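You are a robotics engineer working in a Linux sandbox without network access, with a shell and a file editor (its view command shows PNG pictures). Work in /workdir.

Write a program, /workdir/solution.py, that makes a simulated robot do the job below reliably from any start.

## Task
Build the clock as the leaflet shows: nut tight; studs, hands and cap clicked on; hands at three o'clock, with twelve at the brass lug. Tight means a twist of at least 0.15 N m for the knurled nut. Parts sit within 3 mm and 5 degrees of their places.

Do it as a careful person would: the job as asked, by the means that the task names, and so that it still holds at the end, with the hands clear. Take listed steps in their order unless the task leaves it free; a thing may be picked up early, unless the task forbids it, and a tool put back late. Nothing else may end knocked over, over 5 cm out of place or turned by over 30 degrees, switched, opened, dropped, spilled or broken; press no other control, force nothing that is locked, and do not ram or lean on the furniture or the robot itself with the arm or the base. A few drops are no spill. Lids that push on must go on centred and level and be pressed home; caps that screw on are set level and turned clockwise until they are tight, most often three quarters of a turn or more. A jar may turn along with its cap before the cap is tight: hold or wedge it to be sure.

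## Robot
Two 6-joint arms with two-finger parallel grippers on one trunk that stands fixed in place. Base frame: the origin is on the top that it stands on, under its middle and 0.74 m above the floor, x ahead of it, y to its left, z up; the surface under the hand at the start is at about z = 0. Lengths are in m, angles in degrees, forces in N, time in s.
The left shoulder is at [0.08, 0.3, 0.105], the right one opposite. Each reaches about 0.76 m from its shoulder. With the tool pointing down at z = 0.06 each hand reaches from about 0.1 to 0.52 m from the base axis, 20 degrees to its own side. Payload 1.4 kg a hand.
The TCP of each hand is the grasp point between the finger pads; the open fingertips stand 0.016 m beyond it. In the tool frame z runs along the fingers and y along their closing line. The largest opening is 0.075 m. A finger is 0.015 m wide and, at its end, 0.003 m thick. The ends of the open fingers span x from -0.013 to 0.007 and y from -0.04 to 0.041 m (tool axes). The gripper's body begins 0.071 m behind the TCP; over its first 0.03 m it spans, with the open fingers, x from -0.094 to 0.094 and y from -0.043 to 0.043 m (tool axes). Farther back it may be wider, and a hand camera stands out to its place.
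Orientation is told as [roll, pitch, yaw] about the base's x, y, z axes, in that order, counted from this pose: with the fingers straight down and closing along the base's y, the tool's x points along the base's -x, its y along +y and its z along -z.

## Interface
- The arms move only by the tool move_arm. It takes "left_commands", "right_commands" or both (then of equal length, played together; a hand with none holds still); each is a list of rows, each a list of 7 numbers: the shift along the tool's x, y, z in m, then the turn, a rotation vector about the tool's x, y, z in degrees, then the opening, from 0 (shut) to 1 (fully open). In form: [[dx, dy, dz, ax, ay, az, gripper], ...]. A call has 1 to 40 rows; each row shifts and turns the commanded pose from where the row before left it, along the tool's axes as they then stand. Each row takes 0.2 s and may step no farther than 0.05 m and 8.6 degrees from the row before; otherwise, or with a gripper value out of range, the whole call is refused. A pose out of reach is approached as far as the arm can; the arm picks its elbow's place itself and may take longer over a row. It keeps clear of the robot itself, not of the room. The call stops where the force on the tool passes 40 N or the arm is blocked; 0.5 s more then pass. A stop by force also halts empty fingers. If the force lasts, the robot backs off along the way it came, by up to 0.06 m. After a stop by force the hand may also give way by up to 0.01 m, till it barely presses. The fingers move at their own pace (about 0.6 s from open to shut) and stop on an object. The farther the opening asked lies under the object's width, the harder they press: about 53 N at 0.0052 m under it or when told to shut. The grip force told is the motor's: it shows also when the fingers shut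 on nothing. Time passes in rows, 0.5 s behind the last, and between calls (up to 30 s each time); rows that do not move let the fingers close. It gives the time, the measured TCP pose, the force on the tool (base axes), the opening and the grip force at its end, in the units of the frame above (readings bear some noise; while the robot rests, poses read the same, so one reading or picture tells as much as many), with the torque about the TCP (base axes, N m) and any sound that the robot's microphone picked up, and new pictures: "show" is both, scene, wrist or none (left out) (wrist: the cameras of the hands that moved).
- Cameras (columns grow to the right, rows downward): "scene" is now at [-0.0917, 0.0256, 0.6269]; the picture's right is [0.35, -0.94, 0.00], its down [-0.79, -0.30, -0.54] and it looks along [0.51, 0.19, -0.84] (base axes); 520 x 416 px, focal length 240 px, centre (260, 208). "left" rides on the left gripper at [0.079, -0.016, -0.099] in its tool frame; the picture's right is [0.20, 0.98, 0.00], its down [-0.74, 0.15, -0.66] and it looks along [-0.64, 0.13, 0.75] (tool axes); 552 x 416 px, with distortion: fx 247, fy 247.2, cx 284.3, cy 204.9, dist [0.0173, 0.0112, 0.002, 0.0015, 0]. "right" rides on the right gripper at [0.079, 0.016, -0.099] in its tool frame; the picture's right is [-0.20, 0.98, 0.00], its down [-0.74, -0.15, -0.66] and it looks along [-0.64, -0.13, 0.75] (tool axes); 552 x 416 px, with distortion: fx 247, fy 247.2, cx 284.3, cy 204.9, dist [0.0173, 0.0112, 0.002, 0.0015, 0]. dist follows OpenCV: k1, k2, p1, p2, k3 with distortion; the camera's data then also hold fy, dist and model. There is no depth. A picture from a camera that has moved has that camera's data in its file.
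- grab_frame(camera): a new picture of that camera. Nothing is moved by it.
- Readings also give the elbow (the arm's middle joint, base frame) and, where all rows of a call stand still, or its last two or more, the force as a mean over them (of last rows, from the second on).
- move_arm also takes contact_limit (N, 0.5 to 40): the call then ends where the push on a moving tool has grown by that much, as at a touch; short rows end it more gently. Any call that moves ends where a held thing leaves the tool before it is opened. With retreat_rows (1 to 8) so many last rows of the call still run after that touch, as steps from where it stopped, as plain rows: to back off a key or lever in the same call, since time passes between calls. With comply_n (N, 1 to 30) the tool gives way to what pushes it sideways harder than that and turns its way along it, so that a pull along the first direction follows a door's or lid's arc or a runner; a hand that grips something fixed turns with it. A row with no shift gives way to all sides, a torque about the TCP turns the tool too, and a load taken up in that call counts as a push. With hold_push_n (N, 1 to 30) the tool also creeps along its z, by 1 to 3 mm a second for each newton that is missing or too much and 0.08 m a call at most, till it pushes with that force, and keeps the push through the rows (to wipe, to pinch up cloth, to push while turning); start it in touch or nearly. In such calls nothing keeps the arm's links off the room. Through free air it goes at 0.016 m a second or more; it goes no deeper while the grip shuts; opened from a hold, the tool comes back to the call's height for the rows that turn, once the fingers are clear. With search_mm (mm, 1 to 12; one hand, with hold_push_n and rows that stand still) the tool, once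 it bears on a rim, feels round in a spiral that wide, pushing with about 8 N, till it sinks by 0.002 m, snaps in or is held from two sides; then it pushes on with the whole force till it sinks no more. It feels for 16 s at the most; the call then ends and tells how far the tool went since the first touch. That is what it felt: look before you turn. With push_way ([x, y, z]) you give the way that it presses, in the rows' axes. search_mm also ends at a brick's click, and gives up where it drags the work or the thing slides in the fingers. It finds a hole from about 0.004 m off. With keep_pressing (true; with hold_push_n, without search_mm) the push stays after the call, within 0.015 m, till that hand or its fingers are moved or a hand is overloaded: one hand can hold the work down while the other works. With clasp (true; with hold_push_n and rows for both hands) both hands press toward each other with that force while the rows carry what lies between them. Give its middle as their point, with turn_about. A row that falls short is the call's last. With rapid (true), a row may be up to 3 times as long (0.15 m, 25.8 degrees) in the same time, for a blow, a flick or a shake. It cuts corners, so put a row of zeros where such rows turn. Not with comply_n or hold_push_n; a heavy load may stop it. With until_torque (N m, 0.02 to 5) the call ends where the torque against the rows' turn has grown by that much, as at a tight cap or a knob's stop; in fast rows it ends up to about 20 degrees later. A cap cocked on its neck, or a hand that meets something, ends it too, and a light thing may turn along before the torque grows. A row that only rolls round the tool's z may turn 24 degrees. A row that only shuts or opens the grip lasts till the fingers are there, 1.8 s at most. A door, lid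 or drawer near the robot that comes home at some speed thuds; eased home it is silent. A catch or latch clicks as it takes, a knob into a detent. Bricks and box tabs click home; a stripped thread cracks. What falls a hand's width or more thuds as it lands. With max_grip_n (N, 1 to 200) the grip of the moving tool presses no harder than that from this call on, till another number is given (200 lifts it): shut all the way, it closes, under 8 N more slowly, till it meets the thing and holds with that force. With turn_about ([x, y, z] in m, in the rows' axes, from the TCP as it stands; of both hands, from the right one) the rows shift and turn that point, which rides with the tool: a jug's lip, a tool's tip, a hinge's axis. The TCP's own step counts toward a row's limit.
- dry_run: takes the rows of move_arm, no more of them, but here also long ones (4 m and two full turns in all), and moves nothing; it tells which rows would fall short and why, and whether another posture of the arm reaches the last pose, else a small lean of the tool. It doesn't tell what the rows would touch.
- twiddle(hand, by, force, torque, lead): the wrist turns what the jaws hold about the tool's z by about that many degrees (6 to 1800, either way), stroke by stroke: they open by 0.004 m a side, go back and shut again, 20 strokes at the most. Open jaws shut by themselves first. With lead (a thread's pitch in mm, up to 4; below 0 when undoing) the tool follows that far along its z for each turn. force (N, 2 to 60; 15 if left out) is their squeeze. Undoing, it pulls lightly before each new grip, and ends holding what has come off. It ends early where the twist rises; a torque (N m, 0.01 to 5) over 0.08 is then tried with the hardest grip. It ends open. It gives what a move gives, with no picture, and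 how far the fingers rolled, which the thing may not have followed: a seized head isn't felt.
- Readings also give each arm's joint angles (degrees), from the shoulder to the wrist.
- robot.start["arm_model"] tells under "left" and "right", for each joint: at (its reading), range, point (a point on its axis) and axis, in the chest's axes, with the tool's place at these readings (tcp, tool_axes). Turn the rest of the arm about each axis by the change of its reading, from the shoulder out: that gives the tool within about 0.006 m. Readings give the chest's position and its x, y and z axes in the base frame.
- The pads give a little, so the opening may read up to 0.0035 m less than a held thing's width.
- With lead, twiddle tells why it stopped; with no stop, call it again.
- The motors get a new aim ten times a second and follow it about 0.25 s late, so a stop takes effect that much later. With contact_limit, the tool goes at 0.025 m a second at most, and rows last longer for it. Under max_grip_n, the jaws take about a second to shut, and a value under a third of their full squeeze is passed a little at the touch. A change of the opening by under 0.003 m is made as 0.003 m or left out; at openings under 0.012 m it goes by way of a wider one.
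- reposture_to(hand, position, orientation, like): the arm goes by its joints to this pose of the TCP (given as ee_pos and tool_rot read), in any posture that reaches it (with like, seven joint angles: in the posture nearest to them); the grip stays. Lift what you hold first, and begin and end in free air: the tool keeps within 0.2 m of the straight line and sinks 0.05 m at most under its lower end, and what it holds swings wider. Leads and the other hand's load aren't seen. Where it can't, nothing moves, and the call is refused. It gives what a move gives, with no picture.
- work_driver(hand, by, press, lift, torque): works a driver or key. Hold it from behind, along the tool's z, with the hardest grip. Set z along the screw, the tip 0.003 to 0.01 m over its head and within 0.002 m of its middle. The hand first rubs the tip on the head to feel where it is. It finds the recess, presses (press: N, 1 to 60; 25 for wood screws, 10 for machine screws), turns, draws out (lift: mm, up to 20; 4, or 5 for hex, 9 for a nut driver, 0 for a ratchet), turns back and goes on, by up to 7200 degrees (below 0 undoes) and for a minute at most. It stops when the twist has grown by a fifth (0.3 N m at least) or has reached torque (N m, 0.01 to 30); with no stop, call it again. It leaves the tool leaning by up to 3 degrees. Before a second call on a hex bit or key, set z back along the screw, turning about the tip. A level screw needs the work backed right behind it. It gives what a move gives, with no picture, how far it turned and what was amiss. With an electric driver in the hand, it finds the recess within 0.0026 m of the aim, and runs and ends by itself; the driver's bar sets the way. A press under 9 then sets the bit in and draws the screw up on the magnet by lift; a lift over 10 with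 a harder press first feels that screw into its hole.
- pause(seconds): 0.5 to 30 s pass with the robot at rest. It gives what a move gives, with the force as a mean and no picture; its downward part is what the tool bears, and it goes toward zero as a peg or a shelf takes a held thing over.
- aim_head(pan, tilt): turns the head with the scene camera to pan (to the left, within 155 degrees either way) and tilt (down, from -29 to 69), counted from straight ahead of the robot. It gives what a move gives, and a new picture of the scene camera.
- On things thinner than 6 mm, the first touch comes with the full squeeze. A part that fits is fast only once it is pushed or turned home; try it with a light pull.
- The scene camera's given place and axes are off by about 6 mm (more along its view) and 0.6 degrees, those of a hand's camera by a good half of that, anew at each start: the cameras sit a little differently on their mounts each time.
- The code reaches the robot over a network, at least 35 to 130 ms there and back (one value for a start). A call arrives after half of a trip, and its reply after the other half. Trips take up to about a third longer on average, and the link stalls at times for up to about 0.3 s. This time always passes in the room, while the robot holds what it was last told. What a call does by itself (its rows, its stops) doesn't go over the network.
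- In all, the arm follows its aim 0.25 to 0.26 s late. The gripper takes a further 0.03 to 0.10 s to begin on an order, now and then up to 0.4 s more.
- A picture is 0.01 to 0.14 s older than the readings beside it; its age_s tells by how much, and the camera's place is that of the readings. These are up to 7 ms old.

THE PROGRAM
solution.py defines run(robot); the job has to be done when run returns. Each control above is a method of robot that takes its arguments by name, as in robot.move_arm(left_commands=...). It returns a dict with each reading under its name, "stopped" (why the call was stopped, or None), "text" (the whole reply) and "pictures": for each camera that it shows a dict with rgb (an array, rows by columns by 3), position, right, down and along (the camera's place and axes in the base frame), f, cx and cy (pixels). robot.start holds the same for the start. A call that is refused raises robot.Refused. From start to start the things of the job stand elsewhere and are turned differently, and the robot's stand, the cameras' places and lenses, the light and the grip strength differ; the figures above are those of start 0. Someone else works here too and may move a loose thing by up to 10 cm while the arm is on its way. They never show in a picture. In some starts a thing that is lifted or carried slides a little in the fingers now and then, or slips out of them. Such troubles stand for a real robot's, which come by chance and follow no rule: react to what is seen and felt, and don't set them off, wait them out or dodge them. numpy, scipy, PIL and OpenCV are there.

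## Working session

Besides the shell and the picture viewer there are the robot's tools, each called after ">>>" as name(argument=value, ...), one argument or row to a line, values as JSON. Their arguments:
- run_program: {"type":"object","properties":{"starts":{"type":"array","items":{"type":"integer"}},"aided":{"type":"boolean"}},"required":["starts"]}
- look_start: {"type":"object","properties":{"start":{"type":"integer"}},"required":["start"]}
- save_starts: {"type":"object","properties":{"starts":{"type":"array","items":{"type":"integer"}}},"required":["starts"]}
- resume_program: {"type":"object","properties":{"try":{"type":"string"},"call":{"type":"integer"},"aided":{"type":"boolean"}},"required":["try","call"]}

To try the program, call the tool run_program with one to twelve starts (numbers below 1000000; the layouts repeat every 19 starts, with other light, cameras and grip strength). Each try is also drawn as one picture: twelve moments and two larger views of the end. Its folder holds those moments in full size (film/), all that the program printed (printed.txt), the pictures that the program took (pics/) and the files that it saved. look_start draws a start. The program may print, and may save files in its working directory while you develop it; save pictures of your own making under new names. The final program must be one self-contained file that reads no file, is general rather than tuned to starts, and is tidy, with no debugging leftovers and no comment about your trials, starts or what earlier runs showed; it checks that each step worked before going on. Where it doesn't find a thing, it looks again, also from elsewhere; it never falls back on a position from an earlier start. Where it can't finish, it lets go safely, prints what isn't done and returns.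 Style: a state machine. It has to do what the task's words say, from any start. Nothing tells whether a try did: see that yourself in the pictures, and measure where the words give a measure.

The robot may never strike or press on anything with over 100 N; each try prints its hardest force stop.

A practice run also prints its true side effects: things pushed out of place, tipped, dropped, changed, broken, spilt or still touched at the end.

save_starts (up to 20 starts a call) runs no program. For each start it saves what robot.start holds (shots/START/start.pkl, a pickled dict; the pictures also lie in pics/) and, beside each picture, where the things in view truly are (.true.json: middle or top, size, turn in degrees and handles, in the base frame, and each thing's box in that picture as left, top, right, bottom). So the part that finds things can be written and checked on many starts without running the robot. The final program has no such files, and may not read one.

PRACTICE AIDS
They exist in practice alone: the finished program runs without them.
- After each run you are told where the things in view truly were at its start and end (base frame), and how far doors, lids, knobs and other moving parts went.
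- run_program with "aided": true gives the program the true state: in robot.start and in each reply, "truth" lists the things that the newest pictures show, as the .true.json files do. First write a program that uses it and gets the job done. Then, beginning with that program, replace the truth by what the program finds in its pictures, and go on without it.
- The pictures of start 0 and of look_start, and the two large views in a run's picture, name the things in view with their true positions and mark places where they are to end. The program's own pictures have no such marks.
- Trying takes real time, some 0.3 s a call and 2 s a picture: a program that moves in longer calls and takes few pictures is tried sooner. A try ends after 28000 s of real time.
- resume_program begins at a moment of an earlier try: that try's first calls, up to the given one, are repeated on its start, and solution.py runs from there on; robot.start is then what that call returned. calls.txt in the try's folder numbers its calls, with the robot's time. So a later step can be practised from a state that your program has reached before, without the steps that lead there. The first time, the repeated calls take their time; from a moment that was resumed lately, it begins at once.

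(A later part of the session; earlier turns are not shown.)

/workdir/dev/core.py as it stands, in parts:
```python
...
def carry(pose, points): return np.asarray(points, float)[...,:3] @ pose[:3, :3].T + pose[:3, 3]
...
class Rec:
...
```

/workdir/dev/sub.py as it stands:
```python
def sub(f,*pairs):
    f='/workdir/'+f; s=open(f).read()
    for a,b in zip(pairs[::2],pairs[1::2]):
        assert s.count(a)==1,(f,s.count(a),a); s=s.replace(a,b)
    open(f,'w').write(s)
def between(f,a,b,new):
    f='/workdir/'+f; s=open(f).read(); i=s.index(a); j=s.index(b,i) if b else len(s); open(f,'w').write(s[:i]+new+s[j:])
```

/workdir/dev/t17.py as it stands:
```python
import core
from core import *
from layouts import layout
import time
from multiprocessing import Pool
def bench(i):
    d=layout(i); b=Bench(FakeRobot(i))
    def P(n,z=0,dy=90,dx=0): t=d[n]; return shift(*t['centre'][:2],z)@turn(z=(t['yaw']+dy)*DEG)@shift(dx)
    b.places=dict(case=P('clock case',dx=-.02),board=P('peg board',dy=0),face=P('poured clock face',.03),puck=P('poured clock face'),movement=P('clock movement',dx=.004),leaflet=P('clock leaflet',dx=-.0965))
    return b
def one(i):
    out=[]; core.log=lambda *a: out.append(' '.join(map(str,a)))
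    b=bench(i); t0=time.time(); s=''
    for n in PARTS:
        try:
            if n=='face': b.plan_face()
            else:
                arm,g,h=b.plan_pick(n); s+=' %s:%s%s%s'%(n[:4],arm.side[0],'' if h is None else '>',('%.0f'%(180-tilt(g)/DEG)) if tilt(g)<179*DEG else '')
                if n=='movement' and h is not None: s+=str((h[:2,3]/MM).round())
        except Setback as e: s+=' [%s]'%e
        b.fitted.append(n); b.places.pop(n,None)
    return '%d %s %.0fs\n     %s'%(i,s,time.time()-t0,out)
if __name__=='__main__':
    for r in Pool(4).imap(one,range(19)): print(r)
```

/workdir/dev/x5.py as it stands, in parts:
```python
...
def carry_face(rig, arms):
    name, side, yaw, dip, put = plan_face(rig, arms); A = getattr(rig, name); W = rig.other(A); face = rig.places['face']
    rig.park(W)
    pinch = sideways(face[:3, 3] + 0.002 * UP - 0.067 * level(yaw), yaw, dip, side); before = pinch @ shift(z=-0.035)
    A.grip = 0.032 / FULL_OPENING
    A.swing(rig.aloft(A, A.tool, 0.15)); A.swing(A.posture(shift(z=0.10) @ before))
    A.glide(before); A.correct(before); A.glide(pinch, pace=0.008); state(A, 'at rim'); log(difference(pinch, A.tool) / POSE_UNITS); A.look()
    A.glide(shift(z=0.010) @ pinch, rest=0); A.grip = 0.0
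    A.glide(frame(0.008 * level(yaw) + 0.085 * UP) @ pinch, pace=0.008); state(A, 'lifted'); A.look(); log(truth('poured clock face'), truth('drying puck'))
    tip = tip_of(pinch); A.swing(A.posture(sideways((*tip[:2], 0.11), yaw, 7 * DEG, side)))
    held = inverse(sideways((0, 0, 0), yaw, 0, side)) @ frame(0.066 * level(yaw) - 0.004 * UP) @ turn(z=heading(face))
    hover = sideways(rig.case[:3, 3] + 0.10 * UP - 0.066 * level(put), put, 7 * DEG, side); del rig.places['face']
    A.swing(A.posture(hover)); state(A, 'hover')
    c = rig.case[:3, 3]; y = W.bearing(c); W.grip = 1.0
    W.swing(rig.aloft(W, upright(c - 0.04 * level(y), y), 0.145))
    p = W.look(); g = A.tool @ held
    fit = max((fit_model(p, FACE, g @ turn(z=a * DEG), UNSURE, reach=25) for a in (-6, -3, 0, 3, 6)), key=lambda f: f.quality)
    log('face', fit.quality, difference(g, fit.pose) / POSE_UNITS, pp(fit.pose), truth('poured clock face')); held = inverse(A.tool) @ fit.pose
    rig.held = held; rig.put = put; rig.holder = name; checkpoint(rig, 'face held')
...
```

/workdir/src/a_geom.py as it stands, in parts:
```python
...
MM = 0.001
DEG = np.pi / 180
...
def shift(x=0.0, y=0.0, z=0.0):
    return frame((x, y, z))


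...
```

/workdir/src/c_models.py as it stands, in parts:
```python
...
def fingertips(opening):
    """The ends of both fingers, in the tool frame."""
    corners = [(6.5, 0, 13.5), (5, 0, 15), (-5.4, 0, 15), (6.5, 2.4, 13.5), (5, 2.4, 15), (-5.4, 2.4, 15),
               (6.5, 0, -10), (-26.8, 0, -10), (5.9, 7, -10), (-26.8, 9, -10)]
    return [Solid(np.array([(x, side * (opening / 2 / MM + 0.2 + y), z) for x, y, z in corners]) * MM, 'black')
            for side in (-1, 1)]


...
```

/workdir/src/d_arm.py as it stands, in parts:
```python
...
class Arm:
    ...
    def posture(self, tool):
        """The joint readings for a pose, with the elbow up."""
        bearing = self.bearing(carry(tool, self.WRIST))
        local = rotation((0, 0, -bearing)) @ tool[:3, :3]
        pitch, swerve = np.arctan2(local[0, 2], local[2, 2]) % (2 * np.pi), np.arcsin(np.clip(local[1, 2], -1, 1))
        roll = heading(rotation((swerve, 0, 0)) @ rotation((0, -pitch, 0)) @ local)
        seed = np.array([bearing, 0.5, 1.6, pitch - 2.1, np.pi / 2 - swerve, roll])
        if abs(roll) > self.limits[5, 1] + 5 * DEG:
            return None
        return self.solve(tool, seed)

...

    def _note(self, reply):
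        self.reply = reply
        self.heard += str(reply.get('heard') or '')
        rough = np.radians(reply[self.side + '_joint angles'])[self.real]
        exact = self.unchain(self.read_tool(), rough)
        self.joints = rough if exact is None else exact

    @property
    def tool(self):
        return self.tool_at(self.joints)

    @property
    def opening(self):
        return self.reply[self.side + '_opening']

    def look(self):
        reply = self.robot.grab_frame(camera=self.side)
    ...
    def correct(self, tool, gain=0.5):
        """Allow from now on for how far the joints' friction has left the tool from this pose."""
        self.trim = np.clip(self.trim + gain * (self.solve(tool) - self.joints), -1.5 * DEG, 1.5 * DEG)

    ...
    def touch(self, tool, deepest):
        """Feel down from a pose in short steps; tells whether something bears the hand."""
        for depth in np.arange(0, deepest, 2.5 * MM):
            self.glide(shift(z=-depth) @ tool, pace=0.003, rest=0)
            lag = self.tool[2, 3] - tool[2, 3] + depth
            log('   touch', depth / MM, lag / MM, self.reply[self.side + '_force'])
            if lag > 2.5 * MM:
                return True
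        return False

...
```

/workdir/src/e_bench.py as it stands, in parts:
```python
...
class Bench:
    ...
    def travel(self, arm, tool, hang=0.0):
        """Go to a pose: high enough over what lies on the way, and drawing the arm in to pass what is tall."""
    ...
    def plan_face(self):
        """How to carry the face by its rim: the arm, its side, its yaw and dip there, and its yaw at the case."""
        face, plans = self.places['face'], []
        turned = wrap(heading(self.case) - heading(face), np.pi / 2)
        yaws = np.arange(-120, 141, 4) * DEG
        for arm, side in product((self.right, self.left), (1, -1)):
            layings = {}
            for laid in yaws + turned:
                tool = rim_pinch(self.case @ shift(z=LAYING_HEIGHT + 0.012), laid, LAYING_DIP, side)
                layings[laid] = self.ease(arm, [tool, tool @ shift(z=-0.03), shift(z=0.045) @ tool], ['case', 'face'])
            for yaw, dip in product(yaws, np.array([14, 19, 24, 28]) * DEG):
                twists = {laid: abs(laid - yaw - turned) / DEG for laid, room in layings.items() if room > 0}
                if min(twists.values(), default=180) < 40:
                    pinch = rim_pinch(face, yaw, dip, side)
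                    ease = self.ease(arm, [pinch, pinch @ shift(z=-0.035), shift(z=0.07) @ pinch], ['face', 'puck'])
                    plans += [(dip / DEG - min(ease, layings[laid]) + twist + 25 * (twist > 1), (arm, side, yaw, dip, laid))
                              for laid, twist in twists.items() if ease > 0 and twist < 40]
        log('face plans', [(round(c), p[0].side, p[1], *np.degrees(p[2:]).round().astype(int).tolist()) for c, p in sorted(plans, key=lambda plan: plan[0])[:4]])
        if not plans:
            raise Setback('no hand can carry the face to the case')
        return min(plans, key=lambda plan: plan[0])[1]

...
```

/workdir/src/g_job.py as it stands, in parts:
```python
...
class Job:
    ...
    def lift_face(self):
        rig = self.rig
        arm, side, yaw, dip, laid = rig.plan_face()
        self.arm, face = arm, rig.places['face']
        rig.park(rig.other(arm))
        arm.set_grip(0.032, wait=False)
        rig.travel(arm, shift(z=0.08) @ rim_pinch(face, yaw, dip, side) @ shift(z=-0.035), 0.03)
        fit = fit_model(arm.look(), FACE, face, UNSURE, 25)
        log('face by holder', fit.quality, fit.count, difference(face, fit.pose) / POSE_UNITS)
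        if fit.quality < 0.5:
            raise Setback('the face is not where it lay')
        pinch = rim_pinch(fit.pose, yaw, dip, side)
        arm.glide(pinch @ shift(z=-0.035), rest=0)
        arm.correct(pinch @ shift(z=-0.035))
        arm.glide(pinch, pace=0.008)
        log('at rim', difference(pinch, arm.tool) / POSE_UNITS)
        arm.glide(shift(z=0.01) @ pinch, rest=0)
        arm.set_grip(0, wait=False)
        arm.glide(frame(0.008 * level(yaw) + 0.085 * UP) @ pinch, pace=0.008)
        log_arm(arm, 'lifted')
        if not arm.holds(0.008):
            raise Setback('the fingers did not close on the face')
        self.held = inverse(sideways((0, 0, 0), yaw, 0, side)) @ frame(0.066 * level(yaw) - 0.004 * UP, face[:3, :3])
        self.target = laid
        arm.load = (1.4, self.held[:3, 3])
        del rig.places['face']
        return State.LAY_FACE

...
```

```bash
cd /workdir && grep -v -e travel -e taken runs/026_start4/log.txt | cut -c1-170 | awk '/PICK hour hand/{p=1} p' | grep -v -e "\] mark" | head -190
```

```text
[403] ===== PICK hour hand t=624
[406] board 0.95 303 [ 2.15  0.13  1.15 -0.01  0.3  -0.08]
[406] see hour hand 0.97 90 [-0.06 -2.28 -0.1   0.   -0.   -0.58] T<[222. -25.  19.] -119.0 0 [16. 22.]>
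[409]    settle [ 0.6 -0.1  0.2]
[410] grip right tip [226.5  -7.4  19.3] F [0.6, 0.0, 0.5] T [-0.01, -0.02, 0.04] open 14.3 55.90
[411] see hour hand 0.96 74 [ -0.07  -0.36  -0.07  -0.     0.   -11.85] T<[219. -24.  19.] -131.0 1 [16. 23.]>
[411] held [ 0.2  0.3 16.8] [179.8  -0.2  12.1]
[412] ===== HAND_OVER hour hand t=638
[414]    touch 0.00 2.36 [-0.5, -0.1, 0.6]
[415]    touch 2.50 3.78 [0.3, 2.3, 1.7]
[415] put right tip [140.  130.4   5.1] F [0.3, 2.3, 1.7] T [0.01, 0.04, -0.01] open 14.3 55.90
[418] ===== PICK hour hand t=646
[421] see hour hand 1.00 69 [ 1.37  3.3   0.04  0.   -0.01 -0.3 ] T<[147. 109.   3.] -85.0 3 [-2.  7.]>
[423]    touch 0.00 -0.50 [-0.5, 0.1, 0.7]
[424]    touch 2.50 1.50 [-0.3, 0.5, 3.1]
[425]    touch 5.00 3.80 [-0.9, -0.3, 4.9]
[426] see hour hand 0.94 80 [-1.2   0.45 -0.08  0.    0.01  0.27] T<[147. 109.   3.] -85.0 3 [-2.  7.]>
[428]    settle [-0.3  1.9  0.6]
[429]    settle [ 0.5  0.1 -0.2]
[430] grip left tip [144.7 129.9   4. ] F [-0.1, 0.5, 0.7] T [-0.03, 0.02, 0.04] open 14.7 55.80
[431] see hour hand 1.00 27 [ 0.22  0.84  0.   -0.   -0.   -2.99] T<[147. 109.   3.] -88.0 3 [-2.  7.]>
[431] held [-0.  -0.1 16.2] [ 180.     0.  -176.8]
[432] ===== SET_ON hour hand t=669
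[434] clock 0.81 [ 0.69 -0.98 -0.04 -0.02 -0.14 -1.06] T<[357. 151.  21.] -91.0 0 [ 0. 41.]>
[434] in hand 1.00 26 px 0.25 [-0.13  0.19  0.53 -0.04 -0.58  0.38] T<[336. 137.  82.] -92.0 0 [79. 85.]>
[434] seat 0.84 71 [ 0.31 -0.25]
[436]    touch 0.00 2.08 [-0.1, -0.3, 1.4]
[437]    touch 2.50 4.59 [0.4, -0.5, 3.9]
[437]   probed 1.09
[438] clock 0.81 [ 0.11 -0.6  -0.34  0.03 -0.07  0.05] T<[357. 151.  21.] -91.0 0 [ 0. 41.]>
[438] in hand 0.84 26 px 0.29 [ 0.51 -0.03 -0.96  0.01  1.04  0.07] T<[342. 136.  66.] -93.0 1 [63. 69.]>
[438]   held [-0.9  0.1 17.6] [ 180.     0.  -176.8] aside [5.   0.09] at [5.19 0.55]
[440]   peck 18 h -0.11 miss [1.48 1.94] aim [0. 0.] [2.1, -1.5, 5.5]
[441] clock 0.77 [-0.45 -1.12 -0.63 -0.33 -0.32 -0.42] T<[357. 151.  21.] -91.0 0 [ 0. 41.]>
[441] in hand 0.84 26 px 0.42 [ 0.54  0.14 -0.38 -0.02 -0.44  0.27] T<[338. 137.  66.] -93.0 1 [63. 69.]>
[441]   caught [ 2.24  2.14 18.18]
[443]   peck 18 h 0.08 miss [0.82 1.3 ] aim [-0.67 -0.87] [1.6, -0.9, 5.6]
[444] clock 0.78 [-0.37 -1.74 -0.42 -0.24 -0.27 -0.35] T<[357. 151.  21.] -91.0 0 [ 0. 41.]>
[444] in hand 0.84 26 px 0.49 [ 0.56  0.19 -0.67 -0.02 -0.18  0.38] T<[337. 137.  66.] -93.0 1 [63. 69.]>
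[444]   caught [ 1.12  2.09 18.15]
[446]   peck 18 h -4.82 miss [0.33 0.66] aim [-1.11 -1.39] [0.2, 0.7, 0.8]
[448]   peck 7 h -1.02 miss [0.79 0.3 ] aim [-1.11 -1.39] [1.4, 1.0, 4.5]
[449]   peck 7 h -1.12 miss [0.9  0.39] aim [-1.11 -1.39] [1.1, -1.7, 5.8]
[450] clock 0.73 [-0.15 -1.15 -0.81 -0.32 -0.32 -0.34] T<[357. 151.  21.] -91.0 0 [ 0. 41.]>
[450] in hand 0.89 26 px 0.46 [ 0.74  0.1  -0.47 -0.01 -0.73  0.15] T<[337. 135.  54.] -93.0 1 [51. 58.]>
[450]   caught [0.83 0.16 6.34]
[452]   peck 7 h -1.02 miss [-0.23  0.58] aim [-1.51 -1.57] [0.1, -1.1, 2.8]
[453]   peck 7 h -4.32 miss [-0.4  -0.15] aim [-1.51 -1.57] [0.9, 0.5, 0.6]
[453] ===== SNAP hour hand t=690
[454]   push 8 [ 0.16  0.13 -0.02] [-1.0, -1.7, 8.3] 
[455]   push 13 [ 0.11  0.   -0.52] [-0.4, -0.1, 12.3] 
[456]   push 18 [-0.15 -0.18 -1.03] [-1.0, 0.9, 15.9] 
[457]   ~ move_arm heard: snap
[457]   push 22 [-0.25 -0.53 -2.22] [0.9, 0.2, 20.7] snap
[460] ===== INSPECT hour hand t=698
[462] clock 0.81 [ 0.28  0.37 -0.19  0.03 -0.13  0.21] T<[357. 151.  21.] -91.0 0 [ 0. 41.]>
[462] inspect hour hand 0.86 [ 0.14  0.25  0.02 -0.   -0.   -1.56] T<[336. 135.  48.] -93.0 0 [45. 51.]>
[462] ===== CHOOSE hour hand t=699
[462] ===== PICK minute hand t=699
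[465] board 0.96 274 [ 0.33 -0.51 -0.5  -0.11  0.4  -0.45]
[465] see minute hand 0.96 99 [-0.15  0.42 -0.01 -0.   -0.   -0.09] T<[147. -78.  19.] -29.0 0 [16. 22.]>
[468]    settle [ 0.7 -0.8 -0.4]
[469]    settle [-0.6 -0.2 -1.6]
[470]    settle [-0.2 -0.3 -1. ]
[471]    settle [-0.7 -0.4 -1. ]
[472]    settle [-0.2  0.2  0.2]
[473] grip right tip [ 129.2 -100.7   16.8] F [-0.3, 0.2, 0.2] T [0.01, 0.02, -0.02] open 14.7 56.00
[474] see minute hand 0.98 41 [-0.61  0.16  0.   -0.   -0.    0.75] T<[147. -78.  19.] -29.0 0 [16. 22.]>
[474] held [ 0.1  0.  16.7] [180.   -0.  179.4]
[475] ===== HAND_OVER minute hand t=718
[477]    touch 0.00 0.78 [-0.7, -3.7, -0.9]
[478]    touch 2.50 1.49 [0.3, 1.4, 1.0]
[479]    touch 5.00 4.01 [1.1, 4.0, 1.8]
[479] put right tip [140.7 130.4   2.7] F [1.1, 4.0, 1.8] T [-0.03, -0.03, 0.02] open 14.7 56.20
[482] ===== PICK minute hand t=729
[485] see minute hand 0.96 96 [ 2.01 -2.51  0.04 -0.   -0.01 -0.41] T<[165. 149.   2.] -40.0 2 [-2.  7.]>
[487]    touch 0.00 -0.17 [-0.5, 0.1, 0.5]
[488]    touch 2.50 1.42 [0.2, 1.0, 4.0]
[489]    touch 5.00 3.82 [-0.6, 0.5, 5.3]
[490] see minute hand 0.87 108 [-0.97 -0.66 -0.03 -0.    0.01  0.27] T<[165. 149.   2.] -40.0 2 [-2.  7.]>
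[492]    settle [ 1.8 -0.1  1.3]
[493]    settle [ 1.5  0.3 -0.4]
[494]    settle [-0.6  0.6 -1. ]
[495]    settle [-0.3  0.3 -0.3]
[496] grip left tip [142.6 129.6   3.9] F [-0.3, 0.0, -0.5] T [-0.03, 0.04, -0.01] open 14.7 55.80
[497] see minute hand 1.00 38 [-0.27  0.99  0.   -0.   -0.   -1.25] T<[165. 149.   2.] -41.0 2 [-2.  7.]>
[497] held [ 0.6  0.1 16.3] [ 179.8   -0.1 -178.8]
[498] ===== SET_ON minute hand t=752
[500] clock 0.83 [-0.57  1.03 -0.48  0.14  0.11  0.5 ] T<[357. 151.  21.] -91.0 0 [ 0. 41.]>
[500] in hand 0.97 38 px 0.23 [-0.11  0.09 -0.1  -0.01  0.51  0.05] T<[367. 152.  82.] -92.0 0 [79. 85.]>
[500] seat 0.66 71 [0.28 0.05]
[502]    touch 0.00 2.76 [0.3, -1.1, 1.1]
[502]   probed 1.76
[503] clock 0.83 [ 0.23 -0.13 -0.64  0.09  0.08  0.09] T<[357. 151.  21.] -91.0 0 [ 0. 41.]>
[503] in hand 0.97 37 px 0.16 [-0.22 -0.    0.16  0.    0.03 -0.11] T<[369. 157.  66.] -91.0 0 [63. 69.]>
[503]   held [-0.7  0.4 18.3] [ 179.8   -0.1 -178.8] aside [0.14 4.5 ] at [2.47 6.37]
[505]   peck 11 h 0.00 miss [1.28 2.87] aim [0. 0.] [1.6, -1.2, 4.6]
[506] clock 0.81 [-0.39 -1.53 -0.64  0.05  0.1  -0.23] T<[357. 151.  21.] -91.0 0 [ 0. 41.]>
[506] in hand 1.00 37 px 0.17 [ 0.24  0.04 -0.15 -0.01 -0.3  -0.03] T<[368. 156.  66.] -91.0 0 [63. 69.]>
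[506]   caught [ 1.94  4.22 10.99]
[508]   peck 11 h -0.19 miss [1.   1.54] aim [-0.58 -1.29] [1.0, -0.2, 4.1]
[509] clock 0.83 [-0.38 -1.28 -0.84  0.06  0.13 -0.23] T<[357. 151.  21.] -91.0 0 [ 0. 41.]>
[509] in hand 1.00 38 px 0.25 [ 0.5   0.03 -0.44 -0.   -0.46  0.04] T<[368. 153.  66.] -91.0 0 [63. 69.]>
[509]   caught [ 1.28  1.98 11.  ]
[511]   peck 11 h 0.01 miss [1.02 0.36] aim [-1.1  -1.92] [2.1, -0.4, 4.9]
[512] clock 0.80 [-0.52 -1.61 -0.66  0.06  0.09 -0.27] T<[357. 151.  21.] -91.0 0 [ 0. 41.]>
[512] in hand 0.97 38 px 0.29 [ 0.38  0.08 -0.2  -0.01 -0.4   0.07] T<[368. 152.  66.] -91.0 0 [63. 69.]>
[512]   caught [ 1.35  0.9  11.02]
[514]   peck 11 h -4.49 miss [0.21 0.46] aim [-1.55 -2.22] [0.8, -0.3, 0.2]
[514] ===== SNAP minute hand t=769
[515]   push 8 [ 1.22  1.08 -0.31] [0.1, -0.9, 8.3] 
[516]   push 13 [ 1.14  0.9  -0.81] [0.5, -1.2, 12.7] 
[517]   ~ move_arm heard: snap
[517]   push 18 [ 1.3   1.3  -2.22] [1.2, -0.1, 17.5] snap
[520] ===== INSPECT minute hand t=776
[522] clock 0.86 [-1.1  -0.44 -0.15  0.15  0.22 -0.08] T<[357. 151.  21.] -91.0 0 [ 0. 41.]>
[522] inspect minute hand 0.97 [ 0.09  0.08  0.03  0.   -0.01 -0.13] T<[367. 151.  54.] -91.0 0 [51. 57.]>
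[522] ===== CHOOSE minute hand t=777
[522] ===== PICK cap t=777
[524] board 0.65 229 [ 2.25  8.38  1.67  0.08  0.39 -1.13]
[524] see cap 1.00 32 [ -0.9  -11.79   0.02   0.    -0.     0.21] T<[ 202. -143.   21.] -119.0 0 [16. 26.]>
[527]    settle [0.1 1.1 2.3]
[528]    settle [-0.3  0.6 -0.3]
[529]    settle [-0.4  0.8 -1.8]
[530]    settle [-0.1  0.6 -1.9]
[531]    settle [-0.8  0.4 -1.6]
[532]    settle [ 0.4  1.2 -2.1]
[533] grip left tip [ 195.6 -138.7   17.9] F [-0.5, -0.1, -0.8] T [-0.03, -0.01, 0.01] open 10.8 55.40
[534] see cap 0.64 11 [-1.33 -1.34  0.    0.   -0.    0.14] T<[ 200. -142.   21.] -108.0 1 [16. 26.]>
[534] held [ 0.1  0.9 15.6] [-180.     0.3  -43. ]
[535] ===== SET_ON cap t=791
[537] clock 0.83 [ 0.19  0.29 -0.2   0.13  0.31  0.67] T<[357. 151.  21.] -91.0 0 [ 0. 41.]>
[537] in hand 0.70 11 px 0.16 [ 0.11  0.04 -0.04 -0.    0.08 -0.  ] T<[334. 154.  87.] -153.0 1 [82. 92.]>
[537] seat 0.83 85 [ 0.14 -0.06]
[539]    touch 0.00 2.27 [-0.1, -0.3, 1.5]
[540]    touch 2.50 4.67 [0.2, -1.5, 4.4]
[540]   probed 1.17
[541] clock 0.79 [ 0.18 -0.53 -0.3   0.04  0.15  0.13] T<[357. 151.  21.] -91.0 0 [ 0. 41.]>
[541] in hand 0.78 9 px 0.67 [ 1.32 -0.03  0.09  0.   -6.22 -0.01] T<[336. 157.  73.] -153.0 0 [68. 78.]>
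[541]   held [-0.7  1.1 16.9] [-180.     0.3  -43. ] aside [1.65 3.09] at [2.91 4.44]
[543]   peck 5 h -3.21 miss [1.37 2.05] aim [0. 0.] [2.6, 0.0, 0.5]
[543] ===== SNAP cap t=802
[544]   push 8 [ 1.08  1.3  -0.22] [1.8, -1.6, 8.9] 
[545]   push 13 [ 0.98  0.99 -0.72] [0.4, -0.6, 13.4] 
[546]   push 18 [ 0.87  0.77 -1.22] [-0.6, 0.4, 16.8] 
[547]   push 22 [ 0.92  0.67 -1.53] [-1.0, 0.5, 20.2] 
[550] ===== PRESS cap t=810
[553]    settle [1.  0.1 1.4]
[554]    settle [1.3 0.2 0.7]
[555]    settle [ 0.3  1.2 -0.4]
[556]    settle [-0.2  0.3 -0.4]
[557]   push 10 [ 0.38 -0.37 -3.15] [1.0, 0.2, 8.6] 
[558]   push 20 [ 0.81 -0.58 -4.14] [0.5, -0.5, 17.8] 
[559]   push 26 [ 0.71 -0.59 -4.65] [0.1, -0.3, 23.9] 
[560]   push 31 [-0.95 -0.44 -6.36] [0.8, 0.8, 27.0] 
[561]   push 35 [-1.36 -0.03 -8.87] [0.3, 0.3, 28.4] 
[562] SETBACK cap the cap does not click on
[562] ===== RECOVER cap t=824
[562] recover left tip [335.5 155.1  78.3] F [-0.1, 0.5, -0.2] T [-0.01, 0.01, 0.01] open 0.0 42.50
[569] scan {'case': [(0.39, 202.0, -45.0), (0.39, 145.0, -72.0)], 'board': [(0.92, 178.0, -60.0), (0.33, 220.0, 3.0)], 'face': [(0.41, 334.0, 147.0), (0.15, 319.0, 237.0)
[569] TRUTH {'washer': [([0.336, 0.152, 0.035], -105.0, 0, [0.034, 0.037])], 'nut': [([0.337, 0.152, 0.04], -148.0, 0, [0.037, 0.043])], 'hour hand': [([0.336, 0.135, 0.0
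```

```bash
cd /workdir && grep -v -e travel -e taken runs/026_start2/log.txt | cut -c1-150 | awk '/TIGHTEN/{p=1} p' | head -90
```

```text
[233] ===== TIGHTEN nut t=327
[234]   nut at 6.06
[238]    settle [-2.5 -0.5 -1.4]
[239]    settle [-2.5 -0.2 -1.4]
[240]    settle [-0.6 -0.3 -1.1]
[241] nut grip left tip [337.  151.9  38.3] F [-0.2, 0.4, 0.4] T [-0.01, 0.04, -0.05] open 21.3 50.20
[242] stroke left tip [335.7 148.6  37.6] F [0.5, -0.7, 2.5] T [0.09, 0.08, 0.06] open 21.3 50.00
[246]    settle [-0.8  0.2 -0.4]
[247] nut grip left tip [336.8 152.2  38.5] F [-0.3, 0.2, 0.1] T [-0.01, 0.02, -0.06] open 22.6 50.10
[248] stroke left tip [335.4 149.8  37.8] F [0.9, -0.9, 2.7] T [0.09, 0.16, 0.05] open 22.5 49.80
[252]    settle [0.3 0.6 0.1]
[253] nut grip left tip [337.4 152.1  38.5] F [1.3, -0.5, 0.3] T [0.0, 0.0, 0.02] open 22.6 50.20
[254] stroke left tip [335.9 149.7  37.3] F [0.5, -1.2, 2.4] T [0.09, 0.03, 0.01] open 22.6 49.40
[258]    settle [-0.5  0.8 -1.3]
[259] nut grip left tip [336.6 152.6  37.9] F [0.2, -0.6, -0.4] T [0.01, 0.1, 0.01] open 21.3 50.40
[260] stroke left tip [335.3 149.   37.2] F [0.9, -0.2, 4.2] T [-0.01, 0.03, 0.06] open 21.3 50.50
[264]    settle [-0.9  1.4 -1.1]
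[265]    settle [-0.9  1.  -1.1]
[266]    settle [-0.5  1.2  0.3]
[267]    settle [-0.9  0.4  0.1]
[268] nut grip left tip [336.5 152.   38.7] F [-0.7, 0.4, 0.5] T [-0.03, -0.03, 0.0] open 22.3 50.00
[269] stroke left tip [335.8 149.1  37.8] F [0.5, -0.7, 2.6] T [0.03, 0.08, 0.03] open 21.1 50.20
[273]    settle [-0.9 -1.  -0.4]
[274]    settle [-0.3 -1.8 -0.2]
[275]    settle [ 0.1  0.2 -0. ]
[276] nut grip left tip [337.2 151.9  38.8] F [-0.8, 0.3, 0.8] T [-0.03, 0.01, 0.01] open 22.6 50.70
[277] stroke left tip [336.6 150.3  37.8] F [0.6, -0.9, 2.2] T [0.01, 0.12, 0.01] open 22.5 50.30
[281]    settle [-0.4  0.6  0.1]
[282] nut grip left tip [336.4 152.2  38.5] F [-0.9, -0.4, -0.1] T [0.02, -0.03, 0.01] open 22.6 50.00
[283] stroke left tip [335.9 150.   37.8] F [1.7, -1.5, 3.9] T [0.01, 0.03, 0.02] open 22.6 49.70
[287]    settle [-0.7  0.2 -0.6]
[288] nut grip left tip [336.5 152.1  38.3] F [0.3, 0.1, -0.2] T [-0.01, 0.07, 0.05] open 21.3 49.40
[289] stroke left tip [335.5 150.3  37.6] F [0.9, -1.2, 3.5] T [0.09, 0.14, 0.04] open 21.1 49.80
[293]    settle [-1.4  0.6 -0.3]
[294]    settle [-1.4  0.6 -0.3]
[295]    settle [-1.8 -0.1 -0.6]
[296]    settle [-2.3  1.4 -2.2]
[297]    settle [-3.6  1.6 -1.9]
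[298]    settle [-3.9  1.6 -2.9]
[299] nut grip left tip [336.2 152.1  35.1] F [-0.2, -0.3, -0.4] T [0.0, -0.01, 0.0] open 24.9 49.80
[299] SETBACK nut the fingers did not close on the nut
[299] ===== RECOVER nut t=483
[299] recover left tip [336.2 152.1  35.1] F [-0.2, -0.3, -0.4] T [0.0, -0.01, 0.0] open 24.9 49.80
[304] scan {'case': [(0.73, 346.0, 147.0), (0.39, 277.0, -27.0)], 'board': [(0.92, 253.0, -48.0), (0.69, 364.0, 153.0)], 'face': [(0.13, 559.0, 243.0)
[304] TRUTH {'washer': [([0.139, 0.531, 0.125], -86.0, 0, [0.123, 0.126])], 'nut': [([0.14, 0.531, 0.129], 170.0, 0, [0.126, 0.132])], 'hour hand': [(
```

```bash
cd /workdir/dev && cat > t22.py <<'E'
from core import *
r=Rec('026_start2')
for c in list(range(283,300)):
    n,kw,rep=r.calls[c-1]
    rows=np.array(kw['left_commands'])
    print(c,len(rows),rows[:,:6].sum(0).round(4)*[1000,1000,1000,1,1,1],rep['left_joint angles'],rep['left_ee_pos'],rep['left_force'],rep['left_ft_torque'],rep['left_opening'],rep['time_s'])
E
python t22.py
```

```text
283 26 [ -1.2     -3.5      5.       0.6149  -0.5865 194.9978] [34.8, 14.0, 0.0, 105.8, 64.1, 89.5, -87.6] [0.3376, 0.1593, 0.0516] [1.7, -1.5, 3.9] [0.01, 0.03, 0.02] 0.0226 451.2
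284 1 [-0.      1.3    -4.3    -0.5635  0.1433 -0.6795] [34.6, 14.0, 0.0, 105.8, 64.2, 89.6, -87.6] [0.3379, 0.1604, 0.0517] [-1.5, 1.3, -0.7] [0.0, -0.03, 0.02] 0.0226 452.1
285 3 [0. 0. 0. 0. 0. 0.] [34.8, 14.0, 0.0, 105.8, 64.1, 89.6, -87.3] [0.3374, 0.1592, 0.0517] [0.3, -0.6, 0.3] [-0.02, 0.01, -0.03] 0.0357 453.5
286 26 [   1.2      -3.       -0.7       0.5991    0.4275 -194.3225] [19.5, 13.5, 0.0, 106.4, 64.0, 90.2, 91.2] [0.3362, 0.1557, 0.0516] [1.6, -0.7, 0.0] [-0.02, -0.02, -0.01] 0.0357 459.4
287 1 [ 0.      0.     -0.     -0.      0.0001 -0.0003] [19.4, 13.6, 0.0, 106.4, 64.0, 90.2, 91.2] [0.3365, 0.1564, 0.0514] [1.5, -0.2, 0.3] [0.0, -0.02, -0.01] 0.0357 460.3
288 3 [0. 0. 0. 0. 0. 0.] [19.4, 13.1, 0.0, 106.8, 63.7, 90.3, 91.6] [0.3367, 0.1566, 0.0518] [0.3, 0.1, -0.2] [-0.01, 0.07, 0.05] 0.0213 461.7
289 26 [ -1.2     -3.5      5.       0.6151  -0.5865 194.9977] [34.7, 13.8, 0.0, 106.1, 63.8, 89.6, -87.7] [0.3371, 0.1596, 0.0513] [0.9, -1.2, 3.5] [0.09, 0.14, 0.04] 0.0211 467.6
290 1 [-0.      0.8    -4.     -0.7636  0.1466 -0.6786] [34.8, 13.8, 0.0, 106.1, 63.8, 89.6, -87.3] [0.3369, 0.1595, 0.0515] [-0.5, 0.2, 0.4] [0.06, 0.11, -0.02] 0.0211 468.5
291 3 [0. 0. 0. 0. 0. 0.] [34.8, 13.8, 0.0, 106.3, 63.7, 89.6, -87.3] [0.3369, 0.1597, 0.0507] [1.0, 0.2, 0.1] [0.02, 0.05, -0.01] 0.0362 469.9
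292 26 [   1.2      -2.5      -1.        0.7987    0.4522 -194.3223] [19.3, 13.3, 0.0, 106.7, 63.8, 90.0, 91.4] [0.3363, 0.1567, 0.0516] [-2.6, -0.1, -0.2] [0.07, -0.03, -0.04] 0.0362 475.8
293 1 [ 0.      0.      0.     -0.      0.     -0.0007] [19.3, 13.3, 0.0, 106.7, 63.9, 90.1, 91.4] [0.3358, 0.1568, 0.0517] [0.0, -0.1, -0.3] [0.02, 0.0, -0.02] 0.0362 476.7
294 1 [ 0.1     0.2     0.6    -0.1219 -0.0082  0.0868] [19.3, 13.3, 0.0, 106.7, 63.9, 90.1, 91.4] [0.3358, 0.1568, 0.0517] [0.8, -0.6, 0.2] [0.01, 0.01, -0.03] 0.0362 477.6
295 1 [ 0.1     0.2     0.6    -0.1218 -0.0082  0.0865] [19.4, 13.2, 0.0, 106.9, 63.7, 90.0, 91.5] [0.3354, 0.1561, 0.0514] [0.5, 0.7, -1.1] [0.0, -0.01, -0.02] 0.0362 478.4
296 1 [-0.3     0.5     0.8    -0.2567 -0.0049  0.0367] [19.3, 13.2, 0.0, 107.2, 63.5, 90.1, 91.5] [0.3349, 0.1576, 0.0498] [0.6, -0.3, -0.5] [-0.06, 0.03, 0.01] 0.0362 479.3
297 1 [ 0.3     1.2     0.9    -0.42    0.0358  0.1392] [19.2, 13.3, 0.0, 107.2, 63.8, 90.0, 91.3] [0.3337, 0.1578, 0.0502] [-0.3, 0.7, 0.4] [-0.01, -0.02, 0.01] 0.0362 480.1
298 1 [ 0.2     0.2     0.7    -0.1357 -0.0126  0.0867] [19.4, 13.8, 0.0, 106.6, 64.4, 90.2, 91.1] [0.3335, 0.1577, 0.0494] [-2.2, -0.5, -0.2] [-0.02, -0.02, 0.0] 0.0362 481.2
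299 3 [0. 0. 0. 0. 0. 0.] [19.3, 13.8, 0.0, 106.7, 63.6, 90.1, 91.1] [0.3365, 0.1566, 0.0487] [-0.2, -0.3, -0.4] [0.0, -0.01, 0.0] 0.0249 482.7
```

```bash
cd /workdir && cp -r src /workdir/dev/src_026 && cat > dev/e1.py <<'E'
from sub import sub, between
# --- arm
sub('src/d_arm.py',
"""        seed = np.array([bearing, 0.5, 1.6, pitch - 2.1, np.pi / 2 - swerve, roll])
""","""        mirror = np.sign(self.axes[0, 2])
        seed = np.array([mirror * bearing, 0.5, 1.6, pitch - 2.1, np.pi / 2 - mirror * swerve, mirror * roll])
""",
"-1.5 * DEG, 1.5 * DEG)","-3 * DEG, 3 * DEG)",
"np.arange(0, deepest, 2.5 * MM)","np.arange(0, deepest, 2 * MM)",
"if lag > 2.5 * MM:","if lag > 3.2 * MM:",
"""    @property
    def opening(self):""","""    def lowest(self, tool):
        \"\"\"The height of the lowest point of the fingers at a pose.\"\"\"
        return min(carry(tool, finger.corners)[:, 2].min() for finger in fingertips(self.opening))

    @property
    def opening(self):""")
# --- bench
sub('src/e_bench.py',
"""ease = self.ease(arm, [pinch, pinch @ shift(z=-0.035), shift(z=0.07) @ pinch], ['face', 'puck'])""",
"""before = pinch @ shift(z=-0.035)
                    ease = self.ease(arm, [pinch, before, shift(z=0.07) @ pinch, shift(z=0.07) @ before], ['face', 'puck'])""")
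sub('src/g_job.py',"rig.travel(arm, shift(z=0.08) @ rim_pinch","rig.travel(arm, shift(z=0.07) @ rim_pinch")
E
cd dev && python e1.py && time python t17.py 2>&1 | cut -c1-220
```

```text
0  move:r>[330.   0.] wash:l nut:l stud:l stud:l stud:l stud:r> hour:l minu:r> cap:r> 9s
     ["face plans [(14, 'right', -1, 96, 24, 95), (14, 'right', -1, 92, 24, 91), (15, 'right', -1, 100, 28, 99), (15, 'right', 1, 112, 24, 111)]"]
1  move:r>[190. 120.] wash:l nut:l stud:l stud:l stud:l stud:l hour:l minu:r> cap:r> 9s
     ["face plans [(15, 'right', -1, 56, 24, 48), (17, 'right', -1, 56, 28, 48), (18, 'right', -1, 56, 19, 48), (19, 'right', -1, 52, 24, 44)]"]
2  move:r>[150. 130.] wash:l nut:l stud:l stud:l stud:l stud:l hour:l minu:r> cap:l 9s
     ["face plans [(18, 'right', 1, 100, 28, 89), (18, 'right', 1, 96, 28, 85), (18, 'right', -1, 84, 28, 73), (18, 'right', -1, 76, 24, 65)]"]
3  move:l>20[240. -65.] wash:r> nut:r> stud:l stud:r> stud:r> stud:r> hour:r> minu:r> cap:r> 13s
     ["face plans [(10, 'right', 1, 72, 14, 61), (10, 'right', 1, 76, 19, 65), (11, 'right', 1, 76, 14, 65), (11, 'right', -1, 88, 19, 77)]"]
4  move:r>[150. 130.] wash:l nut:l stud:l stud:l stud:l stud:l hour:l minu:r> cap:l 10s
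     ["face plans [(17, 'right', -1, 56, 24, 56), (18, 'right', -1, 52, 24, 52), (18, 'right', -1, 56, 19, 56), (18, 'right', -1, 56, 28, 56)]"]
5  move:r>10[150. 130.] wash:l nut:l stud:l stud:l stud:l stud:l hour:l minu:r> cap:l 11s
     ["face plans [(10, 'right', -1, 84, 24, 83), (13, 'right', -1, 80, 19, 79), (13, 'right', -1, 84, 19, 83), (13, 'right', 1, 84, 28, 83)]"]
6  move:r>[190. 120.] wash:l nut:l stud:l stud:l stud:l stud:r> hour:l minu:r> cap:r> 11s
     ["face plans [(19, 'right', 1, 36, 24, 26), (19, 'right', 1, 36, 28, 26), (20, 'right', 1, 40, 24, 30), (22, 'right', 1, 40, 28, 30)]"]
7  move:r>[145. 100.] wash:r> nut:r> stud:l stud:l stud:r> stud:r> hour:r> minu:r>10 cap:r> 12s
     ["face plans [(23, 'right', -1, 104, 24, 92), (28, 'right', -1, 100, 28, 88), (53, 'right', -1, 104, 24, 88), (56, 'right', 1, 76, 24, 72)]"]
8  move:r>[140. 130.] wash:l nut:r> stud:l stud:l stud:l stud:r> hour:l minu:r> cap:r> 10s
     ["face plans [(16, 'right', -1, 92, 28, 93), (16, 'right', -1, 96, 24, 97), (16, 'right', 1, 76, 28, 77), (18, 'right', 1, 72, 24, 73)]"]
9  move:r>[190. 120.] wash:l nut:r> stud:l stud:l stud:l stud:l hour:l minu:r> cap:r> 11s
     ["face plans [(14, 'right', -1, 60, 19, 70), (16, 'right', -1, 56, 24, 66), (16, 'right', -1, 60, 24, 70), (16, 'right', 1, 60, 28, 70)]"]
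10  move:r>[250. -30.] wash:r> nut:r> stud:l stud:r> stud:r> stud:r> hour:r> minu:r> cap:r> 13s
     ["face plans [(-1, 'right', 1, 56, 14, 71), (1, 'right', 1, 60, 14, 75), (4, 'right', 1, 56, 19, 71), (4, 'right', 1, 60, 19, 75)]"]
11  move:r>20[190. 120.] wash:l nut:l stud:l stud:l stud:l stud:r> hour:l minu:r> cap:r> 13s
     ["face plans [(3, 'right', 1, 24, 14, 33), (8, 'right', 1, 28, 14, 37), (11, 'right', 1, 28, 19, 37), (13, 'right', 1, 88, 28, 97)]"]
12  move:l>[325.   0.] wash:l nut:l stud:l stud:l stud:l stud:l hour:l minu:r> cap:l 10s
     ["face plans [(14, 'right', -1, 72, 28, 52), (14, 'right', -1, 76, 24, 56), (16, 'right', -1, 72, 24, 52), (16, 'right', -1, 76, 28, 56)]"]
13  move:r>[190. 120.] wash:l nut:l stud:l stud:l stud:l stud:l hour:l minu:r> cap:r> 11s
     ["face plans [(17, 'right', 1, 40, 28, 29), (19, 'right', 1, 44, 24, 33), (19, 'right', 1, 40, 24, 29), (21, 'right', 1, 44, 28, 33)]"]
14  move:r>20[190. 120.] wash:l nut:l stud:l stud:l stud:l stud:l hour:l minu:r> cap:r> 11s
     ["face plans [(11, 'right', -1, 56, 19, 71), (14, 'right', -1, 80, 28, 95), (15, 'right', -1, 56, 24, 71), (15, 'right', -1, 52, 19, 67)]"]
15  move:r>[140. 130.] wash:l nut:l stud:l stud:l stud:l stud:l hour:l minu:r> cap:r> 8s
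     ["face plans [(16, 'right', -1, 84, 28, 97), (17, 'right', -1, 80, 28, 93), (18, 'right', -1, 76, 28, 89), (19, 'right', 1, 96, 28, 109)]"]
16  move:r>[190. 120.] wash:l nut:l stud:l stud:l stud:r> stud:r> hour:l minu:r> cap:r> 10s
     ["face plans [(8, 'left', -1, -36, 14, -65), (8, 'left', -1, -32, 14, -61), (11, 'left', -1, -36, 19, -65), (13, 'left', -1, -32, 19, -61)]"]
17  move:r>[190. 120.] wash:l nut:r> stud:l stud:l stud:r> stud:r> hour:r> minu:r> cap:r> 9s
     ["face plans [(13, 'right', -1, 96, 28, 84), (15, 'right', -1, 96, 24, 84), (16, 'right', -1, 92, 28, 80), (17, 'right', -1, 100, 24, 88)]"]
18  move:r>[340.   5.] wash:l nut:l stud:l stud:l stud:l stud:l hour:l minu:r> cap:l 5s
     ["face plans [(19, 'right', 1, 112, 28, 86), (20, 'right', -1, 88, 24, 62), (22, 'right', 1, 116, 24, 90), (22, 'right', -1, 92, 24, 66)]"]
real	0m51.566s
user	1m38.099s
sys	0m0.419s
```

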